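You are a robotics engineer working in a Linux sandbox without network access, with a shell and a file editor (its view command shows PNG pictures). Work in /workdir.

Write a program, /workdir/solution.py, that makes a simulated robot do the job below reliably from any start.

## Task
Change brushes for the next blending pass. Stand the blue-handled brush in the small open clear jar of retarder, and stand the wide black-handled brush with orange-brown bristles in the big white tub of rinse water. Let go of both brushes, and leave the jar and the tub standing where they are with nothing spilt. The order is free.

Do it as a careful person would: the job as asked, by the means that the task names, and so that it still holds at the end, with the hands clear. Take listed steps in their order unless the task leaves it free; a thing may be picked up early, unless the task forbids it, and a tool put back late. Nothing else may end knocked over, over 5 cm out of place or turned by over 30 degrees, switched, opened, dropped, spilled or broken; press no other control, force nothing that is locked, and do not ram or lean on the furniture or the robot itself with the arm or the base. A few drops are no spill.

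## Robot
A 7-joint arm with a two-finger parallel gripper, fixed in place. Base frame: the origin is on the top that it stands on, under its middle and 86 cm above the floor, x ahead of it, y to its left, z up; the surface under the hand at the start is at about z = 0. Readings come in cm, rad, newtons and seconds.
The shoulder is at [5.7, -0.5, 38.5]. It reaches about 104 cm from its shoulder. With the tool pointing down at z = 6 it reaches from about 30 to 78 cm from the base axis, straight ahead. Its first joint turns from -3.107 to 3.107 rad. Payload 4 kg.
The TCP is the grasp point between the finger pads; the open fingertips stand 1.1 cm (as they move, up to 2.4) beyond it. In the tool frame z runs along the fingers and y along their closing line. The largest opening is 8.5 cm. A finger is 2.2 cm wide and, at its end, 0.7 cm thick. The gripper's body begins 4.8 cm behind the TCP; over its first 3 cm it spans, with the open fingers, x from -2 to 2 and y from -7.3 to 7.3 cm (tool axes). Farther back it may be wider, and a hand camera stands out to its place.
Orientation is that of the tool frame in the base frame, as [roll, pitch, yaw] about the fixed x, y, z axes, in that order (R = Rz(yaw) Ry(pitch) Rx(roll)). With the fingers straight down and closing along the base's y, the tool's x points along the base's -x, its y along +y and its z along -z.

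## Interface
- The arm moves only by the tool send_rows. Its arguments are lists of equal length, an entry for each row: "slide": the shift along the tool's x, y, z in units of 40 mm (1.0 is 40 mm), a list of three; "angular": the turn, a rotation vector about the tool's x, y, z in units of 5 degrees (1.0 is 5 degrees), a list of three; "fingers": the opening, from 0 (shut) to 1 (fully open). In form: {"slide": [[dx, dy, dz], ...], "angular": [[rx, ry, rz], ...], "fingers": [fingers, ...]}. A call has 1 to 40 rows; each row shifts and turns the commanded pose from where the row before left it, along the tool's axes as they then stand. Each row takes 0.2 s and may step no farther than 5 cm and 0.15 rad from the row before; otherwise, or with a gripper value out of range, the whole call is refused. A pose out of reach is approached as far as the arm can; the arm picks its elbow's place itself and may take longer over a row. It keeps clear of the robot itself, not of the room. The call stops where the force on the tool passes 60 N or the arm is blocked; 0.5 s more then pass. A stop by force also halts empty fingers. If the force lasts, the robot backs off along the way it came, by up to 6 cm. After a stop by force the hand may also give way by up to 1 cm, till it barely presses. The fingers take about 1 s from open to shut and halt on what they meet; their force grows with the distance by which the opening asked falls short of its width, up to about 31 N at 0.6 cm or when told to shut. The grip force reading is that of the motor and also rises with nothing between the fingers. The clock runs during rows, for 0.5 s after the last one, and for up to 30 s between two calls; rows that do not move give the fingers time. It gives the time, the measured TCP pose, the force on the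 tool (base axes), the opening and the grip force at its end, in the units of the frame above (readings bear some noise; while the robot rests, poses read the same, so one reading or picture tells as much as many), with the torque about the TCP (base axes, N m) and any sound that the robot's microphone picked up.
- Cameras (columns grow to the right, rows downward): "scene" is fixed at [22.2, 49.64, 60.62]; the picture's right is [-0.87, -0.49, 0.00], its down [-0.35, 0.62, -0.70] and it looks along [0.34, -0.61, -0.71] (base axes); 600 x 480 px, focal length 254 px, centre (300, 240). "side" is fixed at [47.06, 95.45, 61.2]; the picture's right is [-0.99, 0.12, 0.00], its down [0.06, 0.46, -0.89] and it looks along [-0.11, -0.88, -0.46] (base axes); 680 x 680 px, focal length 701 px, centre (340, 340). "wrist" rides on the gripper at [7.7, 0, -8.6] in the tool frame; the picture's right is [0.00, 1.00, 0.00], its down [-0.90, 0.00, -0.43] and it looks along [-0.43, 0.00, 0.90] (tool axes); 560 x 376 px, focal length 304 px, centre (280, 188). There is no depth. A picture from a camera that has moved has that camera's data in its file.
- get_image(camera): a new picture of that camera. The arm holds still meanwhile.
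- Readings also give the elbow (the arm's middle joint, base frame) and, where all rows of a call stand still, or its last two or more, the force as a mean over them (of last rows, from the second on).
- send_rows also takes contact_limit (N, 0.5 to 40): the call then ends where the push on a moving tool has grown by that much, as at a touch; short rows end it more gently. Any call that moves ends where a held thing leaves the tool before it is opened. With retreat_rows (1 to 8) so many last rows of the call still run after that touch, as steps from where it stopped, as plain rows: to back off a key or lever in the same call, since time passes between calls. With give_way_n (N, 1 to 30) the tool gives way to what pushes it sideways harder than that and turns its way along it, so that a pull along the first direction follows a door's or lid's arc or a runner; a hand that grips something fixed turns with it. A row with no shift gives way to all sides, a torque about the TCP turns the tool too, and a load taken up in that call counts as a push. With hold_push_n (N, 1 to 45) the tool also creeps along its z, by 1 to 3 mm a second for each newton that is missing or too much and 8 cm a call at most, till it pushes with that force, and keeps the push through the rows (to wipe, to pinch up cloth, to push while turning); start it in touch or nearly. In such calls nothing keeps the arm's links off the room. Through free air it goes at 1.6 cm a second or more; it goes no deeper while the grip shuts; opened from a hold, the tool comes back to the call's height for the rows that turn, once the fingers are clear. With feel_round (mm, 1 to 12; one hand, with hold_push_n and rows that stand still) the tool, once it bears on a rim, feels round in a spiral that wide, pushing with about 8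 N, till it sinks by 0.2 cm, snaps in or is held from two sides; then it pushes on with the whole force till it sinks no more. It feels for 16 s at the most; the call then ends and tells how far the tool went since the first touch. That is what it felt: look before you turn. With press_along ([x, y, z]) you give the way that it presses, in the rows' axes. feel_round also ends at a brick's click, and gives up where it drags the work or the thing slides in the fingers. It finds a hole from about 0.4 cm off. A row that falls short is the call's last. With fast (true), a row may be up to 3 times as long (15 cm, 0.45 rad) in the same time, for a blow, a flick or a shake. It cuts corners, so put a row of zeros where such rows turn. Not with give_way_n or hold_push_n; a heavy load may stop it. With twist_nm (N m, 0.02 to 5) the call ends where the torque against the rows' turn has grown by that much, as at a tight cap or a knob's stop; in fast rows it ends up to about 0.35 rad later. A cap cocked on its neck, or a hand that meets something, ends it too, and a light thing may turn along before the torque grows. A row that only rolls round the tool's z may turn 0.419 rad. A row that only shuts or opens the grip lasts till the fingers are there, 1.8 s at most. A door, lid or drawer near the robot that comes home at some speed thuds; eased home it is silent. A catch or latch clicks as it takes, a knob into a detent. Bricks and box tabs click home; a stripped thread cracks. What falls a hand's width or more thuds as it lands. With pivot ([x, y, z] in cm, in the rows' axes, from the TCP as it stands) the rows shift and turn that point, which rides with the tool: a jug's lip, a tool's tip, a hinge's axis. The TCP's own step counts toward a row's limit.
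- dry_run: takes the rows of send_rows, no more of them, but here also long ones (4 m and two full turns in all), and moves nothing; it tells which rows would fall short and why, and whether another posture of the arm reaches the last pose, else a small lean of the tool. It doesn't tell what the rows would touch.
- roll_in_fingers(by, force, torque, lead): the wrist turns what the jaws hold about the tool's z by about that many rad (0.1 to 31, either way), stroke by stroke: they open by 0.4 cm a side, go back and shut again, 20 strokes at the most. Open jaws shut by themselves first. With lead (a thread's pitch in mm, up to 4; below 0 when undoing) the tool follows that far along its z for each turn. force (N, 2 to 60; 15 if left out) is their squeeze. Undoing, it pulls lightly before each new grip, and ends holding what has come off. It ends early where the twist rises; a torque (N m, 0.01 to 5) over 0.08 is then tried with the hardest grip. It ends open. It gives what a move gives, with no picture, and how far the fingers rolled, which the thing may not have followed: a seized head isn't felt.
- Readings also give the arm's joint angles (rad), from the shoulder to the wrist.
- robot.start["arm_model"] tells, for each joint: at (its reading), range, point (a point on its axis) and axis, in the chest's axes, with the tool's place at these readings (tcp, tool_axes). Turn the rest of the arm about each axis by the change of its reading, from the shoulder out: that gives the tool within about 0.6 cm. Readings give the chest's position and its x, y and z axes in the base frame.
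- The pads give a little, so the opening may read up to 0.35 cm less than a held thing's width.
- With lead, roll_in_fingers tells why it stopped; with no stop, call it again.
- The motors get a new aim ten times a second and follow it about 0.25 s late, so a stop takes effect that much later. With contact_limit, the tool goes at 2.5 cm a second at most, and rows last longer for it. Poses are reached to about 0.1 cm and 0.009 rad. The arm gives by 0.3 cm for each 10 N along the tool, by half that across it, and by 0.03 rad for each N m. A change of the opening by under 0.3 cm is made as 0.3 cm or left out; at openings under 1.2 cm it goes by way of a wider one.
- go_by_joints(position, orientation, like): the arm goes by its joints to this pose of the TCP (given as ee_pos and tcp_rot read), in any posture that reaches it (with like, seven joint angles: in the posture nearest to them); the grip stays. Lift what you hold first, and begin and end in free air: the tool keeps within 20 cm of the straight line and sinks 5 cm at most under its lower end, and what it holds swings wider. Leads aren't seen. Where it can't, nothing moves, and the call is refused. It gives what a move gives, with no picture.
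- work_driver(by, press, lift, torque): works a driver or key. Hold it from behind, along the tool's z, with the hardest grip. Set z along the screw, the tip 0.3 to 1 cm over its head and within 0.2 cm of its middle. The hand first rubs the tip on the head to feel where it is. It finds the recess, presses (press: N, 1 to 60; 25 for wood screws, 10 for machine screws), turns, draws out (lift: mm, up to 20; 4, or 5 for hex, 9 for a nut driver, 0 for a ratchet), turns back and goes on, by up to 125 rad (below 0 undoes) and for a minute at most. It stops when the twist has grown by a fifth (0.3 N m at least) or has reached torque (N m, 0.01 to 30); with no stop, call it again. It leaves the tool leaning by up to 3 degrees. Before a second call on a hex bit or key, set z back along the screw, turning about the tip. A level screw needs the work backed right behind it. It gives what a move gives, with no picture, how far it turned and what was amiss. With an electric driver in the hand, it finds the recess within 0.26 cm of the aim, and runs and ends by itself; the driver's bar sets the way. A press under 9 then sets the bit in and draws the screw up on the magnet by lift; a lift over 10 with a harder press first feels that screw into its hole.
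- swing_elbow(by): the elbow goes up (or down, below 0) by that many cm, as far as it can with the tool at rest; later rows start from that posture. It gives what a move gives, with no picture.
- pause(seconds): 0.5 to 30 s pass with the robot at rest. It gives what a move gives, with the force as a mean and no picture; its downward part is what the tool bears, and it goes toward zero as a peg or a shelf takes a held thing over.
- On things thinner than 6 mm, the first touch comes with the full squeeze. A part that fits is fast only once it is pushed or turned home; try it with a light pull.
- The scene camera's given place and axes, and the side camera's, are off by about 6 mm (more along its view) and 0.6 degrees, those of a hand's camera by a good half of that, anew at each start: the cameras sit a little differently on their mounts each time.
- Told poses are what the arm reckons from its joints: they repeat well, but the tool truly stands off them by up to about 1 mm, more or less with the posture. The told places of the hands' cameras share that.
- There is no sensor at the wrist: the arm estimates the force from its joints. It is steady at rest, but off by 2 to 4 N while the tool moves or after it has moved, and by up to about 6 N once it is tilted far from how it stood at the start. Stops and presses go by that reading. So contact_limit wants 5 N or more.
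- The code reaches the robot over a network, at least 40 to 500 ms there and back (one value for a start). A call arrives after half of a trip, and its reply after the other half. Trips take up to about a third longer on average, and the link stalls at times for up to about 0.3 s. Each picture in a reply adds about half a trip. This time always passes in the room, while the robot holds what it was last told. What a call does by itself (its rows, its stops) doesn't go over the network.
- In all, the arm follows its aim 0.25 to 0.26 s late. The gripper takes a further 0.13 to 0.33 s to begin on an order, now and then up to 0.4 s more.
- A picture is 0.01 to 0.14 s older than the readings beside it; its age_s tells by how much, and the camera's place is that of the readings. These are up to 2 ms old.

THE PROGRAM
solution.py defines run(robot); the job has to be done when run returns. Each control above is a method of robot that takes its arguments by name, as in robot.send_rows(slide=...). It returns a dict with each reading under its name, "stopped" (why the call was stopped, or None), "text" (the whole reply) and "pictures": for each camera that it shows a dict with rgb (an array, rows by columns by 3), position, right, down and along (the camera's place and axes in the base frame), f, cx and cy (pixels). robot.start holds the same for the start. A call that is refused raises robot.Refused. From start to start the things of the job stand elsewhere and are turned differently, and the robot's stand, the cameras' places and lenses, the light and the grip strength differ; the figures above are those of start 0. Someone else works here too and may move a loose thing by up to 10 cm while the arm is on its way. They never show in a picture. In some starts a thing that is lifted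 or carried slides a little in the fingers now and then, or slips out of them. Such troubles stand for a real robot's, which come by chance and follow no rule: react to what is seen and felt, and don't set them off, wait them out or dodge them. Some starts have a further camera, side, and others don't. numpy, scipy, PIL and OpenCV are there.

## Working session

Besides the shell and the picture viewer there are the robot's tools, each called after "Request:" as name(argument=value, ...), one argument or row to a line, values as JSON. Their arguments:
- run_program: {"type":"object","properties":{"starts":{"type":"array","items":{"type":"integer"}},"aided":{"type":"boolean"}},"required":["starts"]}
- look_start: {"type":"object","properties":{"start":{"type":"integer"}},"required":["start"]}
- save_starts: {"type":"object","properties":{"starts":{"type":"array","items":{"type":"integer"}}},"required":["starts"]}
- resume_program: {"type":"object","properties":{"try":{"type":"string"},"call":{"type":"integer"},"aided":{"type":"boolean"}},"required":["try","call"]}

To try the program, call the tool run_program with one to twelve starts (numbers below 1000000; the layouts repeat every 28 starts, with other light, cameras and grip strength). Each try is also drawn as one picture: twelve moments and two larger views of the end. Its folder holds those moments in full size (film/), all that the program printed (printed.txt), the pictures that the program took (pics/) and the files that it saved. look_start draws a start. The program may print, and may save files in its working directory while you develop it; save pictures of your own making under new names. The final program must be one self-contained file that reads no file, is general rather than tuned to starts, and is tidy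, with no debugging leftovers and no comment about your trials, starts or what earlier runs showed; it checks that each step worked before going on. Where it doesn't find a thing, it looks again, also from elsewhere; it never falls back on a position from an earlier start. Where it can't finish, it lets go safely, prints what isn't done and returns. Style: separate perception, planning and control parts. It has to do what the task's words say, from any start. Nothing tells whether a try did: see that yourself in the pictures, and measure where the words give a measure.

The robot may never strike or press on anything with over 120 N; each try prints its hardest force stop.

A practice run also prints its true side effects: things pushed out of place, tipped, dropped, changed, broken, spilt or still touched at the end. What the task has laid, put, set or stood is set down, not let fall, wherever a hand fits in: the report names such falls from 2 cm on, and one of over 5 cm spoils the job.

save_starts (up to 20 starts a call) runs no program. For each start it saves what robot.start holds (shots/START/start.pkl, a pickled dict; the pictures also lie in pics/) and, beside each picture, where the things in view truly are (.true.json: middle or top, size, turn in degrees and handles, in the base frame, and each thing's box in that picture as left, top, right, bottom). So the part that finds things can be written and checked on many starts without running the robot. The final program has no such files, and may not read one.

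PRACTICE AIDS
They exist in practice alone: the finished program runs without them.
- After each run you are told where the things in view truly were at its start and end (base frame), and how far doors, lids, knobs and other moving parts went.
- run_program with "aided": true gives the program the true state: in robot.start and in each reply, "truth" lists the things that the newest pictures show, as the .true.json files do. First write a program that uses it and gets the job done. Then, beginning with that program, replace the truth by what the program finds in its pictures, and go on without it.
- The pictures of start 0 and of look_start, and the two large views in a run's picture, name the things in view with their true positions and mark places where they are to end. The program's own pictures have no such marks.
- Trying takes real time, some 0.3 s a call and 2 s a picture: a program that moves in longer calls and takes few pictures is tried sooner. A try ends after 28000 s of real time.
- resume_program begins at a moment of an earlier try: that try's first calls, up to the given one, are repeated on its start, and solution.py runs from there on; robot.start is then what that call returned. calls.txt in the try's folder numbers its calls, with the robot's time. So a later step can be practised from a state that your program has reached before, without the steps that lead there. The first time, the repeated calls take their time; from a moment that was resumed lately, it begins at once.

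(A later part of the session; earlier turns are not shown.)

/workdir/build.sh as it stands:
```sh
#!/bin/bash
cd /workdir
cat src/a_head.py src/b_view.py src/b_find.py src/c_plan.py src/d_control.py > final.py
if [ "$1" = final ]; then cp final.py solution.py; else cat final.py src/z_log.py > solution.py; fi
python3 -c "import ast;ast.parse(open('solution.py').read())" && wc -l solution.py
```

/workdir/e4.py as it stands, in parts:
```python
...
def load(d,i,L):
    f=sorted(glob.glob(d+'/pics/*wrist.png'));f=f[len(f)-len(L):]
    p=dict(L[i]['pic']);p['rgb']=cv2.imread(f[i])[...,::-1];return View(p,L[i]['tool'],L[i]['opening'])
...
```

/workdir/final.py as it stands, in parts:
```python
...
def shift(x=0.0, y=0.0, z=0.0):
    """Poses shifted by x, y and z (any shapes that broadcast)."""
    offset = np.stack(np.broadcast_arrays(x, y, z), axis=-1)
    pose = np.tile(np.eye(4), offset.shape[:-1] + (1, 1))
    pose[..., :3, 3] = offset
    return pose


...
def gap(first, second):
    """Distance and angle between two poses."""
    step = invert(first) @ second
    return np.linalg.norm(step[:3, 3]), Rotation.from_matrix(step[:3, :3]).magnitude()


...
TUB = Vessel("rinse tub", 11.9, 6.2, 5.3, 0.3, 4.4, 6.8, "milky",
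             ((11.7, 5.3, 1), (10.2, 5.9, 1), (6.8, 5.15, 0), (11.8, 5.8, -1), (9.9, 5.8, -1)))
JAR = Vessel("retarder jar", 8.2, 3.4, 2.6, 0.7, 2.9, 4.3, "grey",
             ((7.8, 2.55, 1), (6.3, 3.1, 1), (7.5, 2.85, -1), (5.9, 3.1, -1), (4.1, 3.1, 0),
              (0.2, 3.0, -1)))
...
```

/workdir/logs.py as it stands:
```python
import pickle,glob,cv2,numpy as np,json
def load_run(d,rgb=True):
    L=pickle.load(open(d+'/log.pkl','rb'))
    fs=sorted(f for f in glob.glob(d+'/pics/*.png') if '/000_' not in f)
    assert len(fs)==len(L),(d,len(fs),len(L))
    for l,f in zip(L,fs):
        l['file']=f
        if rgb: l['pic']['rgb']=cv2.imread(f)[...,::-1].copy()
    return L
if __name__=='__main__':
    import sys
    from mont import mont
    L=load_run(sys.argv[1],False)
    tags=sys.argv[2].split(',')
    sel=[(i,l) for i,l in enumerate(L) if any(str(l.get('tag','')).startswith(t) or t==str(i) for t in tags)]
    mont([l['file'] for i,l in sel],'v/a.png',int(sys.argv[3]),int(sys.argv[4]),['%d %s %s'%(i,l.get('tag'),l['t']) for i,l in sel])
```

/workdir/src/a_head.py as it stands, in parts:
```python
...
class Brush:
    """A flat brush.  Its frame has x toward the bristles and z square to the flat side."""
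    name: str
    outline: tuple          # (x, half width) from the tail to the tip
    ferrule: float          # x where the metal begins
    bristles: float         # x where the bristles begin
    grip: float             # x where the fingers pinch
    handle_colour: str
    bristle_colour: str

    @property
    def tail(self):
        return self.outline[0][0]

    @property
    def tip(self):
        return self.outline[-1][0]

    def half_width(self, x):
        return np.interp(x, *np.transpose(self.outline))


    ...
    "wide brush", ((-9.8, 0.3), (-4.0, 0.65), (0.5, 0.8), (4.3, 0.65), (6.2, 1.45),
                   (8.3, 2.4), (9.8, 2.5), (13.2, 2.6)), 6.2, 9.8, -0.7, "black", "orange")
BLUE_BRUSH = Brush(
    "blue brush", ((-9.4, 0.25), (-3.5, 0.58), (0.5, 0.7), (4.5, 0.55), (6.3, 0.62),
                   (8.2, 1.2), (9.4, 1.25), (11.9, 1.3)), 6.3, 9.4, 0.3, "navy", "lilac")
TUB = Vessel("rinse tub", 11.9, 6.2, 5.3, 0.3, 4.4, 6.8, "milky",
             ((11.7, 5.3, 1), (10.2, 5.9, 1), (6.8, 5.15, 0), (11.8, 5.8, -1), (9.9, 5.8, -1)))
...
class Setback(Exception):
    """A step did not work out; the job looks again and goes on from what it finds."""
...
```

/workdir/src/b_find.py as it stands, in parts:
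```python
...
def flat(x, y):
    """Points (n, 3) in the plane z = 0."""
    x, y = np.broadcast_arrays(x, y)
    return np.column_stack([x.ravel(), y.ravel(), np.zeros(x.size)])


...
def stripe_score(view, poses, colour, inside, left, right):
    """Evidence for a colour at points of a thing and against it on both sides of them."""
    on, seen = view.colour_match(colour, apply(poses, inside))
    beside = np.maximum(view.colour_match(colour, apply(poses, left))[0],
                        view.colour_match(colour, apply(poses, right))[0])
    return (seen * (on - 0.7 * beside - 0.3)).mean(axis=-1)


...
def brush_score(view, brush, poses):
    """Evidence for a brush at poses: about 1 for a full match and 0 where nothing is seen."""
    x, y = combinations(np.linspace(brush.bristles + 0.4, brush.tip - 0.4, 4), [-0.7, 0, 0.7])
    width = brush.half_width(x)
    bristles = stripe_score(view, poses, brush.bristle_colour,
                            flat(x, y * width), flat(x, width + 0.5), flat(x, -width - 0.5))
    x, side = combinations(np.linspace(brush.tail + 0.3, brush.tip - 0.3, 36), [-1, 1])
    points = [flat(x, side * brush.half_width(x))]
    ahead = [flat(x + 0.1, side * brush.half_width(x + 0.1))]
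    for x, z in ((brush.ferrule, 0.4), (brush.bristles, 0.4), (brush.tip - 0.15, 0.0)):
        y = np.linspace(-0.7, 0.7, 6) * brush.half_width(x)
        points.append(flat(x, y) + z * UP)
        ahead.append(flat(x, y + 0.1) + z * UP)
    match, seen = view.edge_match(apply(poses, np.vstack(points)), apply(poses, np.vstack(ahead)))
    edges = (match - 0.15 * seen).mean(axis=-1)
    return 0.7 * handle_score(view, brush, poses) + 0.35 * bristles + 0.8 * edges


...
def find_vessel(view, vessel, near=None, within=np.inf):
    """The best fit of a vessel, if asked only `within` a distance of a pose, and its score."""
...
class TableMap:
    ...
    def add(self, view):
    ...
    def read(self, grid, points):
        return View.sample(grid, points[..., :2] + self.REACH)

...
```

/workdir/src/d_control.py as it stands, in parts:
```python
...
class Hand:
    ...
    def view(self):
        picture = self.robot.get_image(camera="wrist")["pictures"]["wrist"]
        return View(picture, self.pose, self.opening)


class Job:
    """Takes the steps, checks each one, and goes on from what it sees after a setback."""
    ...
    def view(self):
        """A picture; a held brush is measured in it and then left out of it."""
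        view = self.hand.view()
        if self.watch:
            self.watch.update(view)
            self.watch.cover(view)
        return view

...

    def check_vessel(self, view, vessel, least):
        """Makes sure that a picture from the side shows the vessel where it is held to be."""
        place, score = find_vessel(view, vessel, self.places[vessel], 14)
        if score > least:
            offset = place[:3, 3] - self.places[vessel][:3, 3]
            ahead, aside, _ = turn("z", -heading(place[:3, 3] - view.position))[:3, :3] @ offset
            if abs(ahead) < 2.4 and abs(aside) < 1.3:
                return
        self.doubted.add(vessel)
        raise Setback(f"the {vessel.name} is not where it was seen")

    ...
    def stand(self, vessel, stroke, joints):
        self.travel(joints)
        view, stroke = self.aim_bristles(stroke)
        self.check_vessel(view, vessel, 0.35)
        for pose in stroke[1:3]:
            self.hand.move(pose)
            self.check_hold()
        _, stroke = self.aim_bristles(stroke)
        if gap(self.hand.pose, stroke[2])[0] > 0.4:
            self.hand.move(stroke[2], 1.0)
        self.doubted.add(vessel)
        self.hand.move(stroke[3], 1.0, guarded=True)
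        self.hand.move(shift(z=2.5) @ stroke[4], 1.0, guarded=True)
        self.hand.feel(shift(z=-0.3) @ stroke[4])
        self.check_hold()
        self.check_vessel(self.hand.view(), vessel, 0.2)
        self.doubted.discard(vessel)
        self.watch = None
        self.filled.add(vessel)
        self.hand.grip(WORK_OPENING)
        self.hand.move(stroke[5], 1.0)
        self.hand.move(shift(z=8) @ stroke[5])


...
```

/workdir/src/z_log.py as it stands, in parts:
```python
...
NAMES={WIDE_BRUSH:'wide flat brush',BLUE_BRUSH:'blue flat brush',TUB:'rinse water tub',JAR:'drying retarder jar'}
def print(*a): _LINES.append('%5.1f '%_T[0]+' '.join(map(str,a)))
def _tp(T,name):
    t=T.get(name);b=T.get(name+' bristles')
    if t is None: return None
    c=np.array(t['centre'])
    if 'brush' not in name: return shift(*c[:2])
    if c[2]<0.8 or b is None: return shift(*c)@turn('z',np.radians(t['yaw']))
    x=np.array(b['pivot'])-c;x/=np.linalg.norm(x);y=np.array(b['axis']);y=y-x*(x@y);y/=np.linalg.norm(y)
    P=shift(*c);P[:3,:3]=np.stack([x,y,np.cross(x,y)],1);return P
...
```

Request:
run_program(
  starts=[17,23,27],
  aided=true,
)

```text
start 17: the program ran to its end; ended at 184 s after 96 calls; force stops 0; side effects: none; picture: runs/011_start17/film.png
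truly, at the start (base frame, cm): blue flat brush middle [39.6, 36.1, 0.6], turned 113.0 degrees; drying retarder jar middle [74.9, 60.3, 4.1], turned -70.0 degrees; wide flat brush middle [25.2, 21.2, 0.6], turned -81.0 degrees; rinse water tub middle [73.3, -13.7, 5.9], turned 135.0 degrees; mist bottle button middle [72.3, -0.4, 9.7], slid to -0.0 (shut 0.0, open 0.6); mist bottle pump head middle [72.3, -0.4, 4.7], turned 115.0 degrees; cobalt blue paint tube middle [46.0, 2.3, 1.1], turned -117.0 degrees; cobalt blue tube cap middle [42.7, -3.3, 2.0], turned -117.0 degrees; mist bottle middle [72.3, -0.4, 3.7], turned 115.0 degrees; black canvas label middle [70.8, 10.5, 0.1], its own corners [[78.0, 15.9, 0.8], [61.7, 11.3, 0.0], [63.4, 5.1, 0.0], [79.8, 9.8, 0.9]], 100% lying open; clear plastic wrapper middle [69.4, 20.3, 1.1], its own corners [[76.5, 28.5, 0.0], [59.1, 23.6, 0.3], [62.4, 12.0, 0.0], [79.5, 16.6, 0.0]], 87% lying open; primary yellow paint tube middle [33.8, -8.3, 1.1], turned -123.0 degrees; wide flat brush bristles middle [27.1, 9.9, 0.6], turned to 0.6 degrees (shut 0.0, open 55.0); striped study canvas middle [41.7, -18.4, 0.9], turned -129.0 degrees; primary yellow tube cap middle [29.9, -13.4, 2.0], turned -123.0 degrees; primary red paint tube middle [26.8, -5.5, 1.1], turned -135.0 degrees
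truly, at the end (base frame, cm): blue flat brush middle [77.7, 62.3, 10.9], turned -145.0 degrees; drying retarder jar middle [74.9, 60.3, 4.1], turned -70.0 degrees; wide flat brush middle [76.7, -16.2, 11.6], turned 145.0 degrees; rinse water tub middle [73.3, -13.7, 5.9], turned 135.0 degrees; blue flat brush bristles middle [73.4, 59.3, 1.8], turned to 0.8 degrees (shut 0.0, open 55.0)
truly, parts that move: mist bottle button slides from 0 (shut) to 6 (open) mm: -0 at the start, -0 to -0 on the way, -0 at the end; wide flat brush bristles turns from 0 (shut) to 55 (open) degrees: 0.6 at the start, -13.8 to 0.6 on the way, -0.1 at the end; glasses left arm turns from 0 (shut) to 77 (open) degrees: -0 at the start, -0 to -0 on the way, -0 at the end; glasses right arm turns from 0 (shut) to 87 (open) degrees: 0 at the start, 0 to 0 on the way, 0 at the end; blue flat brush bristles turns from 0 (shut) to 55 (open) degrees: 0.4 at the start, -0.1 to 0.8 on the way, 0.8 at the end
 54.3 FAULT vessel belief moved [66.7, -18.17]
 63.5 Setback: the rinse tub is not where it was seen.
101.5 The wide brush stands in the rinse tub.
121.8 FAULT vessel belief moved [67.43, 59.18]
129.5 Setback: the retarder jar is not where it was seen.
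183.4 The blue brush stands in the retarder jar.

start 23: the program ran to its end; ended at 173 s after 95 calls; force stops 0; side effects: none; picture: runs/011_start23/film.png
truly, at the start (base frame, cm): blue flat brush middle [47.9, 49.2, 0.6], turned 58.0 degrees; drying retarder jar middle [64.1, 64.4, 4.1], turned -147.0 degrees; wide flat brush middle [33.5, 13.8, 0.6], turned 160.0 degrees; rinse water tub middle [76.3, -17.6, 5.9], turned -133.0 degrees; cobalt blue tube cap middle [42.7, -3.3, 2.0], turned -117.0 degrees; cobalt blue paint tube middle [46.0, 2.3, 1.1], turned -117.0 degrees; mist bottle button middle [72.3, -0.4, 9.7], slid to -0.0 (shut 0.0, open 0.6); mist bottle pump head middle [72.3, -0.4, 4.7], turned 115.0 degrees; primary yellow paint tube middle [33.8, -8.3, 1.1], turned -123.0 degrees
truly, at the end (base frame, cm): blue flat brush middle [65.4, 67.6, 10.9], turned -110.0 degrees; drying retarder jar middle [64.1, 64.4, 4.1], turned -147.0 degrees; wide flat brush middle [79.3, -20.6, 11.6], turned 135.0 degrees; rinse water tub middle [76.3, -17.6, 5.9], turned -133.0 degrees; blue flat brush bristles middle [63.6, 62.6, 1.8], turned to 0.7 degrees (shut 0.0, open 55.0)
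truly, parts that move: mist bottle button slides from 0 (shut) to 6 (open) mm: -0 at the start, -0 to -0 on the way, -0 at the end; glasses left arm turns from 0 (shut) to 77 (open) degrees: -0 at the start, -0 to -0 on the way, -0 at the end; glasses right arm turns from 0 (shut) to 87 (open) degrees: 0 at the start, 0 to 0 on the way, 0 at the end; blue flat brush bristles turns from 0 (shut) to 55 (open) degrees: 0.4 at the start, -9 to 0.7 on the way, 0.7 at the end; wide flat brush bristles turns from 0 (shut) to 55 (open) degrees: 0.6 at the start, -20.8 to 0.6 on the way, 0.1 at the end
 47.2 FAULT vessel belief moved [68.95, -20.57]
 54.7 Setback: the rinse tub is not where it was seen.
 89.4 The wide brush stands in the rinse tub.
110.7 FAULT vessel belief moved [70.48, 59.76]
123.3 Setback: the retarder jar is not where it was seen.
172.3 The blue brush stands in the retarder jar.

start 27: the program ran to its end; ended at 1378 s after 915 calls; force stops 0; side effects: none; picture: runs/011_start27/film.png
truly, at the start (base frame, cm): blue flat brush middle [17.1, -20.0, 0.6], turned -91.0 degrees; drying retarder jar middle [8.1, 32.6, 4.1], turned 148.0 degrees; wide flat brush middle [-1.2, -39.3, 0.6], turned 36.0 degrees; rinse water tub middle [65.8, -26.2, 5.9], turned 3.0 degrees; cobalt blue paint tube middle [31.0, -35.9, 1.1], turned -72.0 degrees; cobalt blue tube cap middle [32.5, -42.1, 2.0], turned -72.0 degrees; mist bottle button middle [51.4, -19.2, 9.7], slid to -0.0 (shut 0.0, open 0.6); mist bottle pump head middle [51.4, -19.2, 4.7], turned 160.0 degrees; blue flat brush bristles middle [17.0, -30.5, 0.4], turned to 0.4 degrees (shut 0.0, open 55.0); primary yellow paint tube middle [29.8, -52.0, 1.1], turned -78.0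 degrees
truly, at the end (base frame, cm): blue flat brush middle [4.7, 32.7, 10.9], turned 1.0 degrees; drying retarder jar middle [8.1, 32.6, 4.1], turned 148.0 degrees; wide flat brush middle [17.3, -47.3, 0.6], turned -134.0 degrees; rinse water tub middle [65.8, -26.2, 5.9], turned 3.0 degrees; blue flat brush bristles middle [10.0, 32.7, 1.8], turned to 0.8 degrees (shut 0.0, open 55.0)
truly, parts that move: mist bottle button slides from 0 (shut) to 6 (open) mm: -0 at the start, -0 to -0 on the way, -0 at the end; blue flat brush bristles turns from 0 (shut) to 55 (open) degrees: 0.4 at the start, 0 to 0.8 on the way, 0.8 at the end; glasses left arm turns from 0 (shut) to 77 (open) degrees: -0 at the start, -0 to -0 on the way, -0 at the end; glasses right arm turns from 0 (shut) to 87 (open) degrees: 0 at the start, 0 to 0 on the way, 0 at the end; wide flat brush bristles turns from 0 (shut) to 55 (open) degrees: 0.6 at the start, -16.7 to 0.6 on the way, 0.5 at the end
 74.5 FAULT vessel belief moved [65.29, -18.16]
 83.9 Setback: the rinse tub is not where it was seen.
111.1 Setback: the rinse tub is not where it was seen.
122.0 Setback: the brush in the fingers is not seen well.
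```

```bash
cd /workdir && for d in runs/011*; do echo == $d; grep -A7 FAULT $d/notes.txt | cut -c1-130; done
```

```text
== runs/011_start17
 54.3 FAULT vessel belief moved [66.7, -18.17]
 61.4   #10 aim_bristles held 0.94 slip [0.1, -0.01, -0.0] tip err [-0.63, 0.36, -0.09]
 61.4   #10 aim_bristles rinse tub 0.18 [74.1, -17.31, 0.0] err [0.8, -3.61, 0.0] 0.0
 63.5 Setback: the rinse tub is not where it was seen.
 68.0   #11 inspect held 1.00 slip [0.05, -0.0, -0.01] tip err [-0.59, 0.41, -0.05]
 68.0   #11 inspect rinse tub 0.65 [73.51, -13.32, 0.0] err [0.21, 0.38, 0.0] 0.0
 70.5   #12 inspect held 1.14 slip [0.12, 0.0, -0.01] tip err [-0.57, 0.46, 0.01]
 70.5   #12 inspect rinse tub 1.04 [73.51, -13.02, 0.0] err [0.21, 0.68, 0.0] 0.0
--
121.8 FAULT vessel belief moved [67.43, 59.18]
127.5   #20 aim_bristles held 1.10 slip [-0.0, 0.0, -0.01] tip err [-0.26, 0.1, -0.26]
127.5   #20 aim_bristles retarder jar 0.41 [75.03, 60.92, 0.0] err [0.13, 0.62, 0.0] 0.0
129.5 Setback: the retarder jar is not where it was seen.
129.5    REFUSED go_by_joints it found no way there; nothing moved
133.6    REFUSED go_by_joints it found no way there; nothing moved
143.7   #21 inspect held 1.09 slip [0.08, 0.0, -0.02] tip err [-0.32, 0.25, -0.2]
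143.7   #21 inspect retarder jar 0.92 [75.5, 60.42, 0.0] err [0.6, 0.12, 0.0] 0.0
== runs/011_start23
 47.2 FAULT vessel belief moved [68.95, -20.57]
 53.0   #10 aim_bristles held 1.27 slip [-0.02, 0.01, 0.0] tip err [-0.16, 0.03, 0.02]
 53.0   #10 aim_bristles rinse tub 0.26 [76.83, -19.5, 0.0] err [0.53, -1.9, 0.0] 0.0
 54.7 Setback: the rinse tub is not where it was seen.
 58.2   #11 inspect held 1.12 slip [-0.03, 0.01, -0.0] tip err [-0.1, 0.06, 0.14]
 58.2   #11 inspect rinse tub 0.61 [76.39, -17.87, 0.0] err [0.09, -0.27, 0.0] 0.0
 60.7   #12 inspect held 1.03 slip [-0.04, 0.01, -0.0] tip err [-0.14, -0.09, 0.13]
 60.7   #12 inspect rinse tub 0.94 [76.31, -17.8, 0.0] err [0.01, -0.2, 0.0] 0.0
--
110.7 FAULT vessel belief moved [70.48, 59.76]
110.7    REFUSED go_by_joints it found no way there; nothing moved
115.8    REFUSED go_by_joints it found no way there; nothing moved
121.5   #20 aim_bristles held 1.07 slip [0.07, -0.01, 0.01] tip err [0.18, 0.03, -0.36]
121.5   #20 aim_bristles retarder jar 0.64 [64.41, 63.8, 0.0] err [0.31, -0.6, 0.0] 0.0
123.3 Setback: the retarder jar is not where it was seen.
123.3    REFUSED go_by_joints it found no way there; nothing moved
123.3    REFUSED go_by_joints it found no way there; nothing moved
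== runs/011_start27
 74.5 FAULT vessel belief moved [65.29, -18.16]
 82.2   #18 aim_bristles held 0.88 slip [-0.0, 0.01, -0.0] tip err [-0.34, -0.15, 0.09]
 82.2   #18 aim_bristles rinse tub 0.70 [65.87, -25.69, 0.0] err [0.07, 0.51, 0.0] 0.0
 83.9 Setback: the rinse tub is not where it was seen.
 88.5   #19 inspect held 0.91 slip [0.01, 0.01, -0.0] tip err [-0.31, -0.06, 0.11]
 88.5   #19 inspect rinse tub 0.50 [65.59, -26.3, 0.0] err [-0.21, -0.1, 0.0] 0.0
 90.5   #20 inspect held 0.95 slip [0.01, -0.0, -0.0] tip err [-0.3, -0.17, 0.05]
 90.5   #20 inspect rinse tub 0.95 [65.96, -26.32, 0.0] err [0.16, -0.12, 0.0] 0.0
--
1338.7 FAULT vessel belief moved [11.27, 39.86]
1345.6   #198 aim_bristles held 0.84 slip [0.1, 0.02, 0.01] tip err [-0.1, 0.06, 0.09]
1345.6   #198 aim_bristles retarder jar 0.17 [-4.91, 40.71, 0.0] err [-13.01, 8.11, 0.0] 0.0
1347.2 Setback: the retarder jar is not where it was seen.
1351.2   #199 inspect held 1.06 slip [0.16, 0.02, 0.02] tip err [-0.16, -0.01, -0.01]
1351.2   #199 inspect retarder jar 1.05 [8.52, 33.06, 0.0] err [0.42, 0.46, 0.0] 0.0
1354.0   #200 inspect held 1.07 slip [0.18, 0.03, 0.03] tip err [-0.26, 0.03, 0.12]
1354.0   #200 inspect retarder jar 1.10 [8.5, 32.41, 0.0] err [0.4, -0.19, 0.0] 0.0
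```

```bash
cd /workdir && grep -A48 "74.5 FAULT" runs/011_start27/notes.txt | cut -c1-130; grep -v "^ *[0-9.]*   " runs/011_start27/notes.txt; python3 logs.py runs/011_start27 18,19,20,21,22,23,24,25,26 3 420
```

```text
 74.5 FAULT vessel belief moved [65.29, -18.16]
 82.2   #18 aim_bristles held 0.88 slip [-0.0, 0.01, -0.0] tip err [-0.34, -0.15, 0.09]
 82.2   #18 aim_bristles rinse tub 0.70 [65.87, -25.69, 0.0] err [0.07, 0.51, 0.0] 0.0
 83.9 Setback: the rinse tub is not where it was seen.
 88.5   #19 inspect held 0.91 slip [0.01, 0.01, -0.0] tip err [-0.31, -0.06, 0.11]
 88.5   #19 inspect rinse tub 0.50 [65.59, -26.3, 0.0] err [-0.21, -0.1, 0.0] 0.0
 90.5   #20 inspect held 0.95 slip [0.01, -0.0, -0.0] tip err [-0.3, -0.17, 0.05]
 90.5   #20 inspect rinse tub 0.95 [65.96, -26.32, 0.0] err [0.16, -0.12, 0.0] 0.0
 95.0   #21 aim_bristles held 0.73 slip [0.0, -0.0, -0.0] tip err [-0.34, -0.14, 0.01]
 95.0   #21 aim_bristles rinse tub 0.70 [65.86, -26.03, 0.0] err [0.06, 0.17, 0.0] 0.0
 99.0   #22 aim_bristles held 0.71 slip [-0.02, 0.0, -0.01] tip err [-0.37, -0.08, -0.07]
107.8   feel stand False 0.15 [-0.1, -0.6, -1.4]
107.8   #23 stand rinse tub 0.31 [53.27, -28.79, 0.0] err [-12.53, -2.59, 0.0] 0.0
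111.1 Setback: the rinse tub is not where it was seen.
114.5   #24 inspect held 0.47 slip [-0.03, 0.03, -0.0] tip err [-0.32, -0.06, 0.39]
114.5   #24 inspect rinse tub 0.92 [66.43, -26.15, 0.0] err [0.63, 0.05, 0.0] 0.0
119.3   #25 aim_bristles held 0.40 slip [-0.02, -0.0, -0.01] tip err [-0.33, -0.04, -0.02]
122.0 Setback: the brush in the fingers is not seen well.
135.5   #26 lay_down held 0.83 slip [-0.12, 0.02, -0.01] tip err [-0.23, -0.1, 0.34]
141.8   feel set_down True 1.99 [0.7, -0.6, -2.3]
149.5   #27 aim_at_brush wide brush 0.75 [16.59, -49.03, 0.6] err [0.31, 0.01, 0.0] -0.8
151.8   #28 aim_at_brush wide brush 0.59 [16.7, -48.95, 0.6] err [0.17, 0.04, 0.0] -0.6
156.3   feel pick True 0.46 [0.6, 0.3, 0.2]
159.1   #29 pick held 0.40 slip [0.0, 0.0, 0.0] tip err [-0.46, 0.09, 0.0]
164.2   #30 lay_down held 0.92 slip [-0.03, -0.0, -0.0] tip err [-0.46, 0.02, 0.03]
170.5   feel set_down True 1.97 [-0.9, 0.6, -1.1]
177.3   #31 aim_at_brush wide brush 0.73 [16.68, -48.89, 0.6] err [0.29, -0.02, 0.0] -0.3
179.6   #32 aim_at_brush wide brush 0.62 [16.79, -48.85, 0.6] err [0.19, 0.03, 0.0] -0.4
184.0   feel pick True 0.46 [2.4, -1.3, 0.2]
186.6   #33 pick held 0.40 slip [0.0, 0.0, 0.0] tip err [-0.48, 0.14, -0.0]
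191.4   #34 lay_down held 0.94 slip [0.02, -0.0, -0.0] tip err [-0.4, 0.12, -0.01]
197.7   feel set_down True 1.98 [3.0, -0.1, -2.2]
204.5   #35 aim_at_brush wide brush 0.76 [16.92, -48.9, 0.6] err [0.27, 0.01, 0.0] -0.0
206.8   #36 aim_at_brush wide brush 0.65 [16.88, -48.92, 0.6] err [0.31, -0.0, 0.0] 0.4
211.2   feel pick True 0.44 [1.9, -0.5, -0.6]
213.8   #37 pick held 0.44 slip [0.0, 0.0, 0.0] tip err [-0.43, -0.16, 0.0]
218.5   #38 lay_down held 0.94 slip [0.02, 0.0, -0.0] tip err [-0.46, -0.02, -0.02]
224.8   feel set_down True 1.97 [2.0, -0.1, 0.0]
231.9   #39 aim_at_brush wide brush 0.76 [16.95, -48.74, 0.6] err [0.35, -0.01, 0.0] -1.0
234.3   #40 aim_at_brush wide brush 0.67 [16.89, -48.81, 0.6] err [0.44, 0.0, 0.0] -0.6
238.7   feel pick True 0.44 [1.8, 1.0, -1.4]
241.5   #41 pick held 0.44 slip [0.0, 0.0, 0.0] tip err [-0.45, -0.16, -0.0]
246.3   #42 lay_down held 0.93 slip [0.01, -0.0, -0.0] tip err [-0.43, -0.01, 0.02]
252.6   feel set_down True 2.01 [4.1, -1.2, -0.1]
259.7   #43 aim_at_brush wide brush 0.78 [17.01, -46.15, 0.6] err [0.38, -0.03, 0.0] -0.0
262.0   #44 aim_at_brush wide brush 0.61 [17.17, -46.04, 0.6] err [0.19, 0.01, 0.0] -0.1
266.6   feel pick True 0.44 [0.5, -0.2, -0.6]
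269.3   #45 pick held 0.37 slip [0.0, 0.0, 0.0] tip err [-0.48, 0.26, 0.0]
274.4   #46 lay_down held 0.91 slip [0.01, -0.0, -0.0] tip err [-0.45, 0.2, -0.09]
 74.5 FAULT vessel belief moved [65.29, -18.16]
 83.9 Setback: the rinse tub is not where it was seen.
111.1 Setback: the rinse tub is not where it was seen.
122.0 Setback: the brush in the fingers is not seen well.
1282.8 NOT DONE: the wide brush was not stood in the rinse tub.
1338.7 FAULT vessel belief moved [11.27, 39.86]
1347.2 Setback: the retarder jar is not where it was seen.
1377.4 The blue brush stands in the retarder jar.
```

View /workdir/v/a.png

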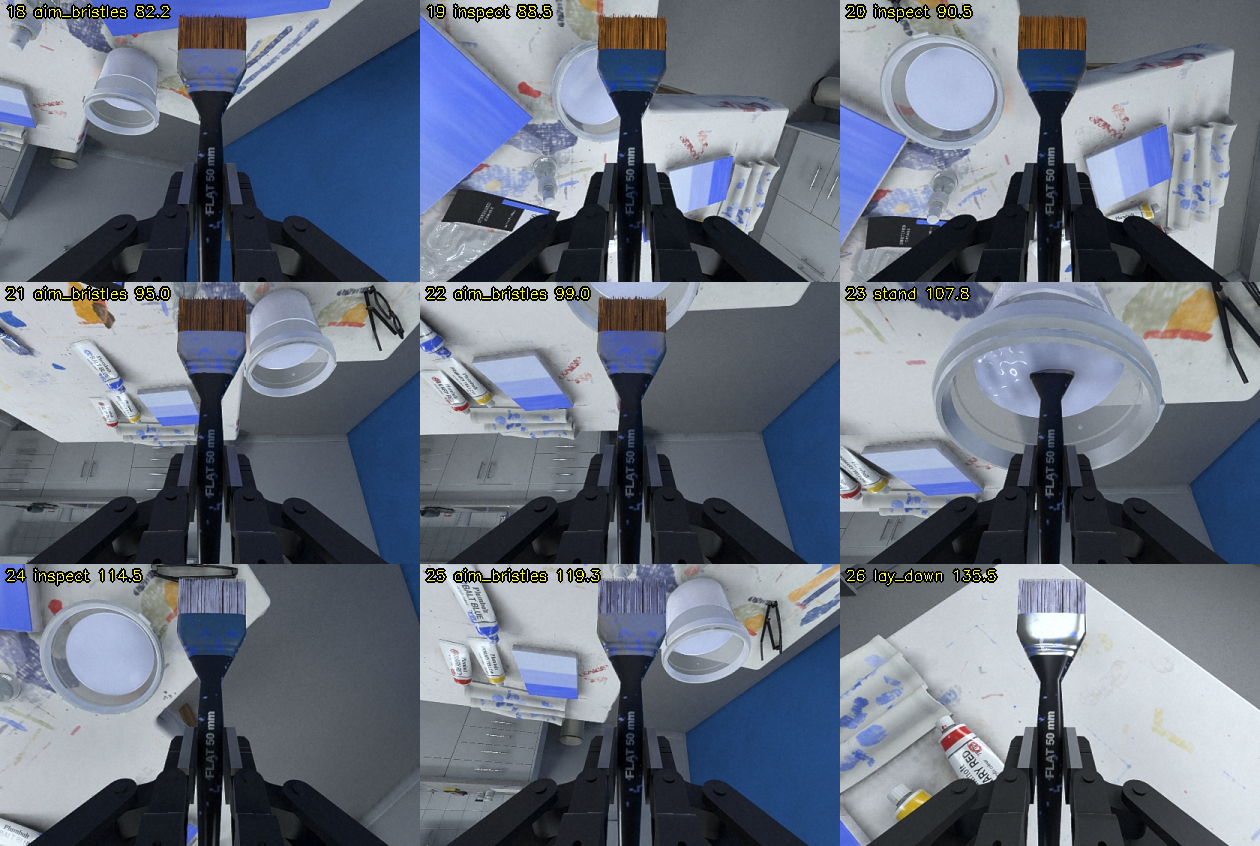

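```bash
cd /workdir && cat > e5.py <<'E'
import sys,glob,pickle,numpy as np,cv2,time
from multiprocessing import Pool
exec(open('e4.py').read().split('def one')[0])
def one(d):
    L=pickle.load(open(d+'/log.pkl','rb'));out=[];rg=np.random.default_rng(1)
    for i,e in enumerate(L):
        if e['tag']!='stand': continue
        T=e['all'];ves=TUB if e['load'][0]=='wide brush' else JAR
        Q=_tp(T,NAMES[ves]);v=load(d,i,L)
        P,s=find_vessel(v,ves,Q,1.5);G,g=find_vessel(v,ves,Q,14)
        out.append((d[5:],i,ves.name[-3:],round(float(s),2),np.round(P[:2,3]-Q[:2,3],1).tolist(),round(float(g),2),round(float(gap(G,Q)[0]),1)))
    # pictures in which the vessel is not at the bristles: same tool pose, vessel believed elsewhere
        f=[]
        for k in range(6):
            a=rg.uniform(0,7);r=rg.uniform(ves.mouth+1,10);B=shift(r*np.cos(a),r*np.sin(a))@Q
            f.append(round(float(find_vessel(v,ves,B,1.5)[1]),2))
        out[-1]+=(f,)
    return out
if __name__=='__main__':
    with Pool(2) as p: R=sum(p.map(one,sorted(glob.glob(sys.argv[1]))),[])
    for n in('tub','jar'):
        r=[x for x in R if x[2]==n]
        print(n,len(r),'local',np.percentile([x[3] for x in r],[0,5,25,50,100]),'false',np.percentile(sum([x[7] for x in r],[]),[0,50,75,90,95,100]),'max err',np.abs([x[4] for x in r]).max())
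        for x in sorted(r,key=lambda x:x[3])[:5]: print('  ',x)
E
./build.sh; time python3 e5.py 'runs/0[01][8901]_*'
```

```text
1508 solution.py
tub 28 local [0.26   0.3205 0.4175 0.46   0.58  ] false [-0.14   0.     0.04   0.096  0.14   0.19 ] max err 1.2
   ('009_start22', 12, 'tub', 0.26, [-0.3, 0.1], 0.25, 0.3, [0.0, -0.02, 0.04, 0.11, -0.01, 0.04])
   ('011_start27', 23, 'tub', 0.31, [0.3, 0.1], 0.31, 12.8, [0.14, 0.0, 0.01, 0.03, -0.05, 0.06])
   ('009_start27', 20, 'tub', 0.34, [0.2, 0.3], 0.34, 0.3, [0.15, 0.08, 0.0, 0.11, 0.02, 0.03])
   ('010_start103', 14, 'tub', 0.38, [0.3, 0.3], 0.38, 0.5, [-0.01, 0.0, -0.03, 0.09, -0.0, 0.09])
   ('010_start110', 16, 'tub', 0.38, [-0.3, 0.2], 0.38, 0.3, [-0.02, 0.02, 0.0, 0.06, -0.08, -0.06])
jar 28 local [0.41   0.47   0.5175 0.55   0.62  ] false [-0.23    0.03    0.18    0.24    0.2765  0.49  ] max err 1.0
   ('011_start23', 25, 'jar', 0.41, [-0.2, -0.1], 0.41, 0.2, [0.19, 0.25, -0.05, 0.23, 0.06, 0.22])
   ('009_start20', 23, 'jar', 0.47, [0.3, 0.4], 0.47, 0.5, [0.29, 0.29, 0.04, 0.14, 0.13, 0.19])
   ('010_start108', 19, 'jar', 0.47, [-0.0, -0.9], 0.44, 0.4, [-0.14, -0.09, 0.14, 0.13, 0.04, 0.0])
   ('008_start16', 23, 'jar', 0.49, [-0.5, -0.8], 0.49, 1.0, [-0.14, 0.17, -0.16, -0.06, 0.06, 0.0])
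   ('009_start17', 19, 'jar', 0.5, [-0.9, -0.5], 0.5, 1.1, [-0.07, 0.38, -0.1, -0.09, 0.03, 0.0])
real	0m30.450s
user	0m59.148s
sys	0m0.886s
```

```bash
cd /workdir && python3 - <<'E'
def sub(f,a,b):
    s=open(f).read();assert s.count(a)==1,(f,a,s.count(a));open(f,'w').write(s.replace(a,b))
A='src/a_head.py';F='src/b_find.py';C='src/d_control.py'
sub(A,"""    bristle_colour: str
""","""    bristle_colours: tuple  # dry, and once they have been dipped
""")
sub(A,'''(13.2, 2.6)), 6.2, 9.8, -0.7, "black", "orange")''','''(13.2, 2.6)),
    6.2, 9.8, -0.7, "black", ("orange", "lilac"))''')
sub(A,'''(11.9, 1.3)), 6.3, 9.4, 0.3, "navy", "lilac")''','''(11.9, 1.3)),
    6.3, 9.4, 0.3, "navy", ("lilac", "grey"))''')
sub(F,"""    bristles = stripe_score(view, poses, brush.bristle_colour,
                            flat(x, y * width), flat(x, width + 0.5), flat(x, -width - 0.5))
""","""    dry, wet = (stripe_score(view, poses, colour, flat(x, y * width), flat(x, width + 0.5),
                             flat(x, -width - 0.5)) for colour in brush.bristle_colours)
    bristles = np.maximum(dry, wet - 0.15)
""")
sub(C,'''    def check_vessel(self, view, vessel, least):
        """Makes sure that a picture from the side shows the vessel where it is held to be."""
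        place, score = find_vessel(view, vessel, self.places[vessel], 14)
''','''    def check_vessel(self, view, vessel, within, least):
        """Makes sure that a picture from the side shows the vessel where it is held to be."""
        place, score = find_vessel(view, vessel, self.places[vessel], within)
''')
sub(C,"self.check_vessel(view, vessel, 0.35)","self.check_vessel(view, vessel, within=14, least=0.35)")
sub(C,"self.check_vessel(self.hand.view(), vessel, 0.2)","self.check_vessel(self.hand.view(), vessel, within=2, least=0.2)")
E
./build.sh
cat > src/z_fault.py <<'E'

_done=set();_cv=Job.check_vessel
def _c(s,view,v,within,least):
    _cv(s,view,v,within,least)
    if within<5 and v not in _done:
        _done.add(v);s.doubted.add(v);s.trust_grip=False;raise Setback('FAULT at the bottom')
Job.check_vessel=_c
E
cat src/z_fault.py >> solution.py
```

```text
1511 solution.py
```

Request:
run_program(
  starts=[23,27],
  aided=true,
)

```text
start 23: the program ran to its end; ended at 248 s after 141 calls; force stops 0; side effects: none; picture: runs/012_start23/film.png
truly, at the start (base frame, cm): blue flat brush middle [47.9, 49.2, 0.6], turned 58.0 degrees; drying retarder jar middle [64.1, 64.4, 4.1], turned -147.0 degrees; wide flat brush middle [33.5, 13.8, 0.6], turned 160.0 degrees; rinse water tub middle [76.3, -17.6, 5.9], turned -133.0 degrees; cobalt blue tube cap middle [42.7, -3.3, 2.0], turned -117.0 degrees; cobalt blue paint tube middle [46.0, 2.3, 1.1], turned -117.0 degrees; mist bottle button middle [72.3, -0.4, 9.7], slid to -0.0 (shut 0.0, open 0.6); mist bottle pump head middle [72.3, -0.4, 4.7], turned 115.0 degrees; primary yellow paint tube middle [33.8, -8.3, 1.1], turned -123.0 degrees
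truly, at the end (base frame, cm): blue flat brush middle [65.7, 67.4, 10.9], turned -119.0 degrees; drying retarder jar middle [64.1, 64.4, 4.1], turned -147.0 degrees; wide flat brush middle [79.4, -20.6, 11.6], turned 136.0 degrees; rinse water tub middle [76.3, -17.6, 5.9], turned -133.0 degrees; blue flat brush bristles middle [63.2, 62.8, 1.8], turned to 0.9 degrees (shut 0.0, open 55.0)
truly, parts that move: mist bottle button slides from 0 (shut) to 6 (open) mm: -0 at the start, -0 to -0 on the way, -0 at the end; glasses left arm turns from 0 (shut) to 77 (open) degrees: -0 at the start, -0 to -0 on the way, -0 at the end; glasses right arm turns from 0 (shut) to 87 (open) degrees: 0 at the start, 0 to 0 on the way, 0 at the end; blue flat brush bristles turns from 0 (shut) to 55 (open) degrees: 0.4 at the start, -6.8 to 0.9 on the way, 0.9 at the end; wide flat brush bristles turns from 0 (shut) to 55 (open) degrees: 0.6 at the start, -23.8 to 0.6 on the way, -0 at the end
 69.2 Setback: FAULT at the bottom.
132.9 The wide brush stands in the rinse tub.
179.8 Setback: FAULT at the bottom.
247.9 The blue brush stands in the retarder jar.

start 27: the program ran to its end; ended at 337 s after 189 calls; force stops 0; side effects: none; picture: runs/012_start27/film.png
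truly, at the start (base frame, cm): blue flat brush middle [17.1, -20.0, 0.6], turned -91.0 degrees; drying retarder jar middle [8.1, 32.6, 4.1], turned 148.0 degrees; wide flat brush middle [-1.2, -39.3, 0.6], turned 36.0 degrees; rinse water tub middle [65.8, -26.2, 5.9], turned 3.0 degrees; cobalt blue paint tube middle [31.0, -35.9, 1.1], turned -72.0 degrees; cobalt blue tube cap middle [32.5, -42.1, 2.0], turned -72.0 degrees; mist bottle button middle [51.4, -19.2, 9.7], slid to -0.0 (shut 0.0, open 0.6); mist bottle pump head middle [51.4, -19.2, 4.7], turned 160.0 degrees; blue flat brush bristles middle [17.0, -30.5, 0.4], turned to 0.4 degrees (shut 0.0, open 55.0); primary yellow paint tube middle [29.8, -52.0, 1.1], turned -78.0 degrees
truly, at the end (base frame, cm): blue flat brush middle [4.7, 32.4, 10.9], turned 5.0 degrees; drying retarder jar middle [8.1, 32.6, 4.1], turned 148.0 degrees; wide flat brush middle [68.4, -29.5, 11.6], turned 129.0 degrees; rinse water tub middle [65.8, -26.2, 5.9], turned 3.0 degrees; blue flat brush bristles middle [9.9, 32.9, 1.8], turned to 0.8 degrees (shut 0.0, open 55.0)
truly, parts that move: mist bottle button slides from 0 (shut) to 6 (open) mm: -0 at the start, -0 to -0 on the way, -0 at the end; blue flat brush bristles turns from 0 (shut) to 55 (open) degrees: 0.4 at the start, -10.4 to 0.8 on the way, 0.8 at the end; glasses left arm turns from 0 (shut) to 77 (open) degrees: -0 at the start, -0 to -0 on the way, -0 at the end; glasses right arm turns from 0 (shut) to 87 (open) degrees: 0 at the start, 0 to 0 on the way, 0 at the end; wide flat brush bristles turns from 0 (shut) to 55 (open) degrees: 0.6 at the start, -23 to 0.6 on the way, 0 at the end
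 98.2 Setback: FAULT at the bottom.
134.7 Setback: the wide brush is not where it was seen.
185.4 The wide brush stands in the rinse tub.
267.1 Setback: FAULT at the bottom.
336.8 The blue brush stands in the retarder jar.
```

```bash
cd /workdir && for d in runs/012*; do echo == $d; grep -A13 FAULT $d/notes.txt | cut -c1-110; done
```

```text
== runs/012_start23
 69.2 Setback: FAULT at the bottom.
 72.9   #13 inspect held 0.73 slip [0.02, -0.01, 0.01] tip err [-0.04, 0.01, -0.15]
 72.9   #13 inspect rinse tub 1.01 [76.47, -17.39, 0.0] err [0.17, 0.21, 0.0] 0.0
 76.0   #14 lay_down held 1.12 slip [0.03, 0.0, 0.01] tip err [-0.06, -0.1, 0.02]
 82.5   feel set_down True 1.98 [1.9, -1.6, 2.6]
 89.2   #15 aim_at_brush wide brush 0.92 [50.62, 24.17, 0.6] err [0.55, 0.02, 0.0] -0.1
 91.7   #16 aim_at_brush wide brush 0.75 [50.77, 23.91, 0.6] err [0.25, 0.01, 0.0] -0.1
 96.1   feel pick False 0.41 [1.5, -2.3, 6.8]
 99.0   #17 pick held 0.60 slip [0.0, 0.0, 0.0] tip err [0.03, 0.28, 0.0]
107.7   #18 aim_bristles held 0.79 slip [0.07, -0.03, 0.01] tip err [-0.03, 0.13, -0.35]
107.7   #18 aim_bristles rinse tub 0.82 [76.16, -17.44, 0.0] err [-0.14, 0.16, 0.0] 0.0
112.0   #19 aim_bristles held 1.01 slip [0.09, -0.02, 0.02] tip err [-0.11, 0.18, -0.29]
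121.2   feel stand False 0.14 [4.3, -0.4, 2.6]
121.2   #20 stand rinse tub 0.43 [76.27, -17.51, 0.0] err [-0.03, 0.09, 0.0] 0.0
--
179.8 Setback: FAULT at the bottom.
179.8    REFUSED go_by_joints it found no way there; nothing moved
187.7   #28 inspect held 0.96 slip [-0.02, 0.01, 0.02] tip err [0.2, 0.08, -0.06]
187.7   #28 inspect retarder jar 1.14 [64.25, 64.67, 0.0] err [0.15, 0.27, 0.0] 0.0
191.2   #29 lay_down held 1.09 slip [-0.03, 0.01, 0.02] tip err [0.14, 0.07, -0.11]
197.6   feel set_down True 2.04 [1.3, -1.3, 1.2]
204.6   #30 aim_at_brush blue brush 0.97 [57.65, 39.45, 0.6] err [0.25, 0.15, 0.0] 0.6
207.0   #31 aim_at_brush blue brush 0.85 [57.7, 39.09, 0.6] err [-0.11, 0.1, 0.0] 0.3
211.8   feel pick True 0.40 [0.6, -1.1, 2.5]
214.7   #32 pick held 0.62 slip [0.0, 0.0, 0.0] tip err [0.15, 0.15, 0.0]
227.8   #33 aim_bristles held 0.88 slip [0.15, -0.02, 0.01] tip err [0.04, 0.15, -0.32]
227.8   #33 aim_bristles retarder jar 0.69 [64.17, 63.84, 0.0] err [0.07, -0.56, 0.0] 0.0
231.9   #34 aim_bristles held 0.92 slip [0.11, -0.02, 0.01] tip err [0.08, 0.07, -0.41]
239.2   feel stand False 0.32 [4.3, -2.2, 3.4]
== runs/012_start27
 98.2 Setback: FAULT at the bottom.
102.0   #21 inspect held 0.79 slip [0.02, -0.0, 0.01] tip err [-0.24, -0.09, 0.01]
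102.0   #21 inspect rinse tub 0.93 [66.53, -26.22, 0.0] err [0.73, -0.02, 0.0] 0.0
106.7    REFUSED go_by_joints it found no way there; nothing moved
113.0   #22 lay_down held 1.14 slip [-0.16, 0.01, 0.01] tip err [-0.04, 0.04, 0.04]
119.1   feel set_down True 2.03 [0.8, -0.8, -0.3]
127.4   #23 aim_at_brush wide brush 1.05 [16.39, -49.25, 0.6] err [0.39, -0.04, 0.0] -0.3
130.4    TRUTH moved wide flat brush [16.7, -49.0, 0.6] [17.1, -39.0, 0.6] -135.0 -118.0
130.4   #24 aim_at_brush wide brush 0.13 [17.74, -43.0, 0.6] err [3.23, 2.45, 0.0] -176.6
134.7 Setback: the wide brush is not where it was seen.
137.5   #25 inspect wide brush 0.97 [17.04, -39.07, 0.6] err [0.08, -0.02, 0.0] -0.4
141.3   #26 aim_at_brush wide brush 0.99 [16.91, -39.3, 0.6] err [0.35, -0.03, 0.0] -0.5
143.6   #27 aim_at_brush wide brush 0.86 [17.01, -39.17, 0.6] err [0.19, 0.0, 0.0] -0.2
147.9   feel pick True 0.44 [0.0, 0.2, -1.6]
--
267.1 Setback: FAULT at the bottom.
267.1    REFUSED go_by_joints it found no way there; nothing moved
273.3   #43 inspect held 1.05 slip [0.08, 0.02, 0.02] tip err [0.03, 0.1, -0.07]
273.3   #43 inspect retarder jar 1.08 [8.18, 32.29, 0.0] err [0.08, -0.31, 0.0] 0.0
282.9   #44 lay_down held 1.13 slip [0.0, 0.02, 0.02] tip err [0.1, 0.11, -0.17]
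289.0   feel set_down True 2.05 [0.5, 1.1, -0.6]
296.0   #45 aim_at_brush blue brush 1.08 [16.67, -47.79, 0.6] err [0.25, -0.04, 0.0] 0.5
298.2   #46 aim_at_brush blue brush 0.91 [16.77, -47.7, 0.6] err [0.12, -0.07, 0.0] 0.4
302.6   feel pick True 0.45 [1.1, 1.4, -1.8]
305.4   #47 pick held 0.63 slip [0.0, 0.0, 0.0] tip err [0.16, 0.06, 0.0]
315.7   #48 aim_bristles held 0.98 slip [0.14, -0.01, 0.01] tip err [-0.0, 0.07, -0.27]
315.7   #48 aim_bristles retarder jar 0.82 [9.09, 32.1, 0.0] err [0.99, -0.5, 0.0] 0.0
319.4   #49 aim_bristles held 1.06 slip [0.11, -0.03, 0.01] tip err [-0.01, 0.06, -0.51]
326.9   feel stand True 0.32 [1.3, -0.7, -2.5]
```

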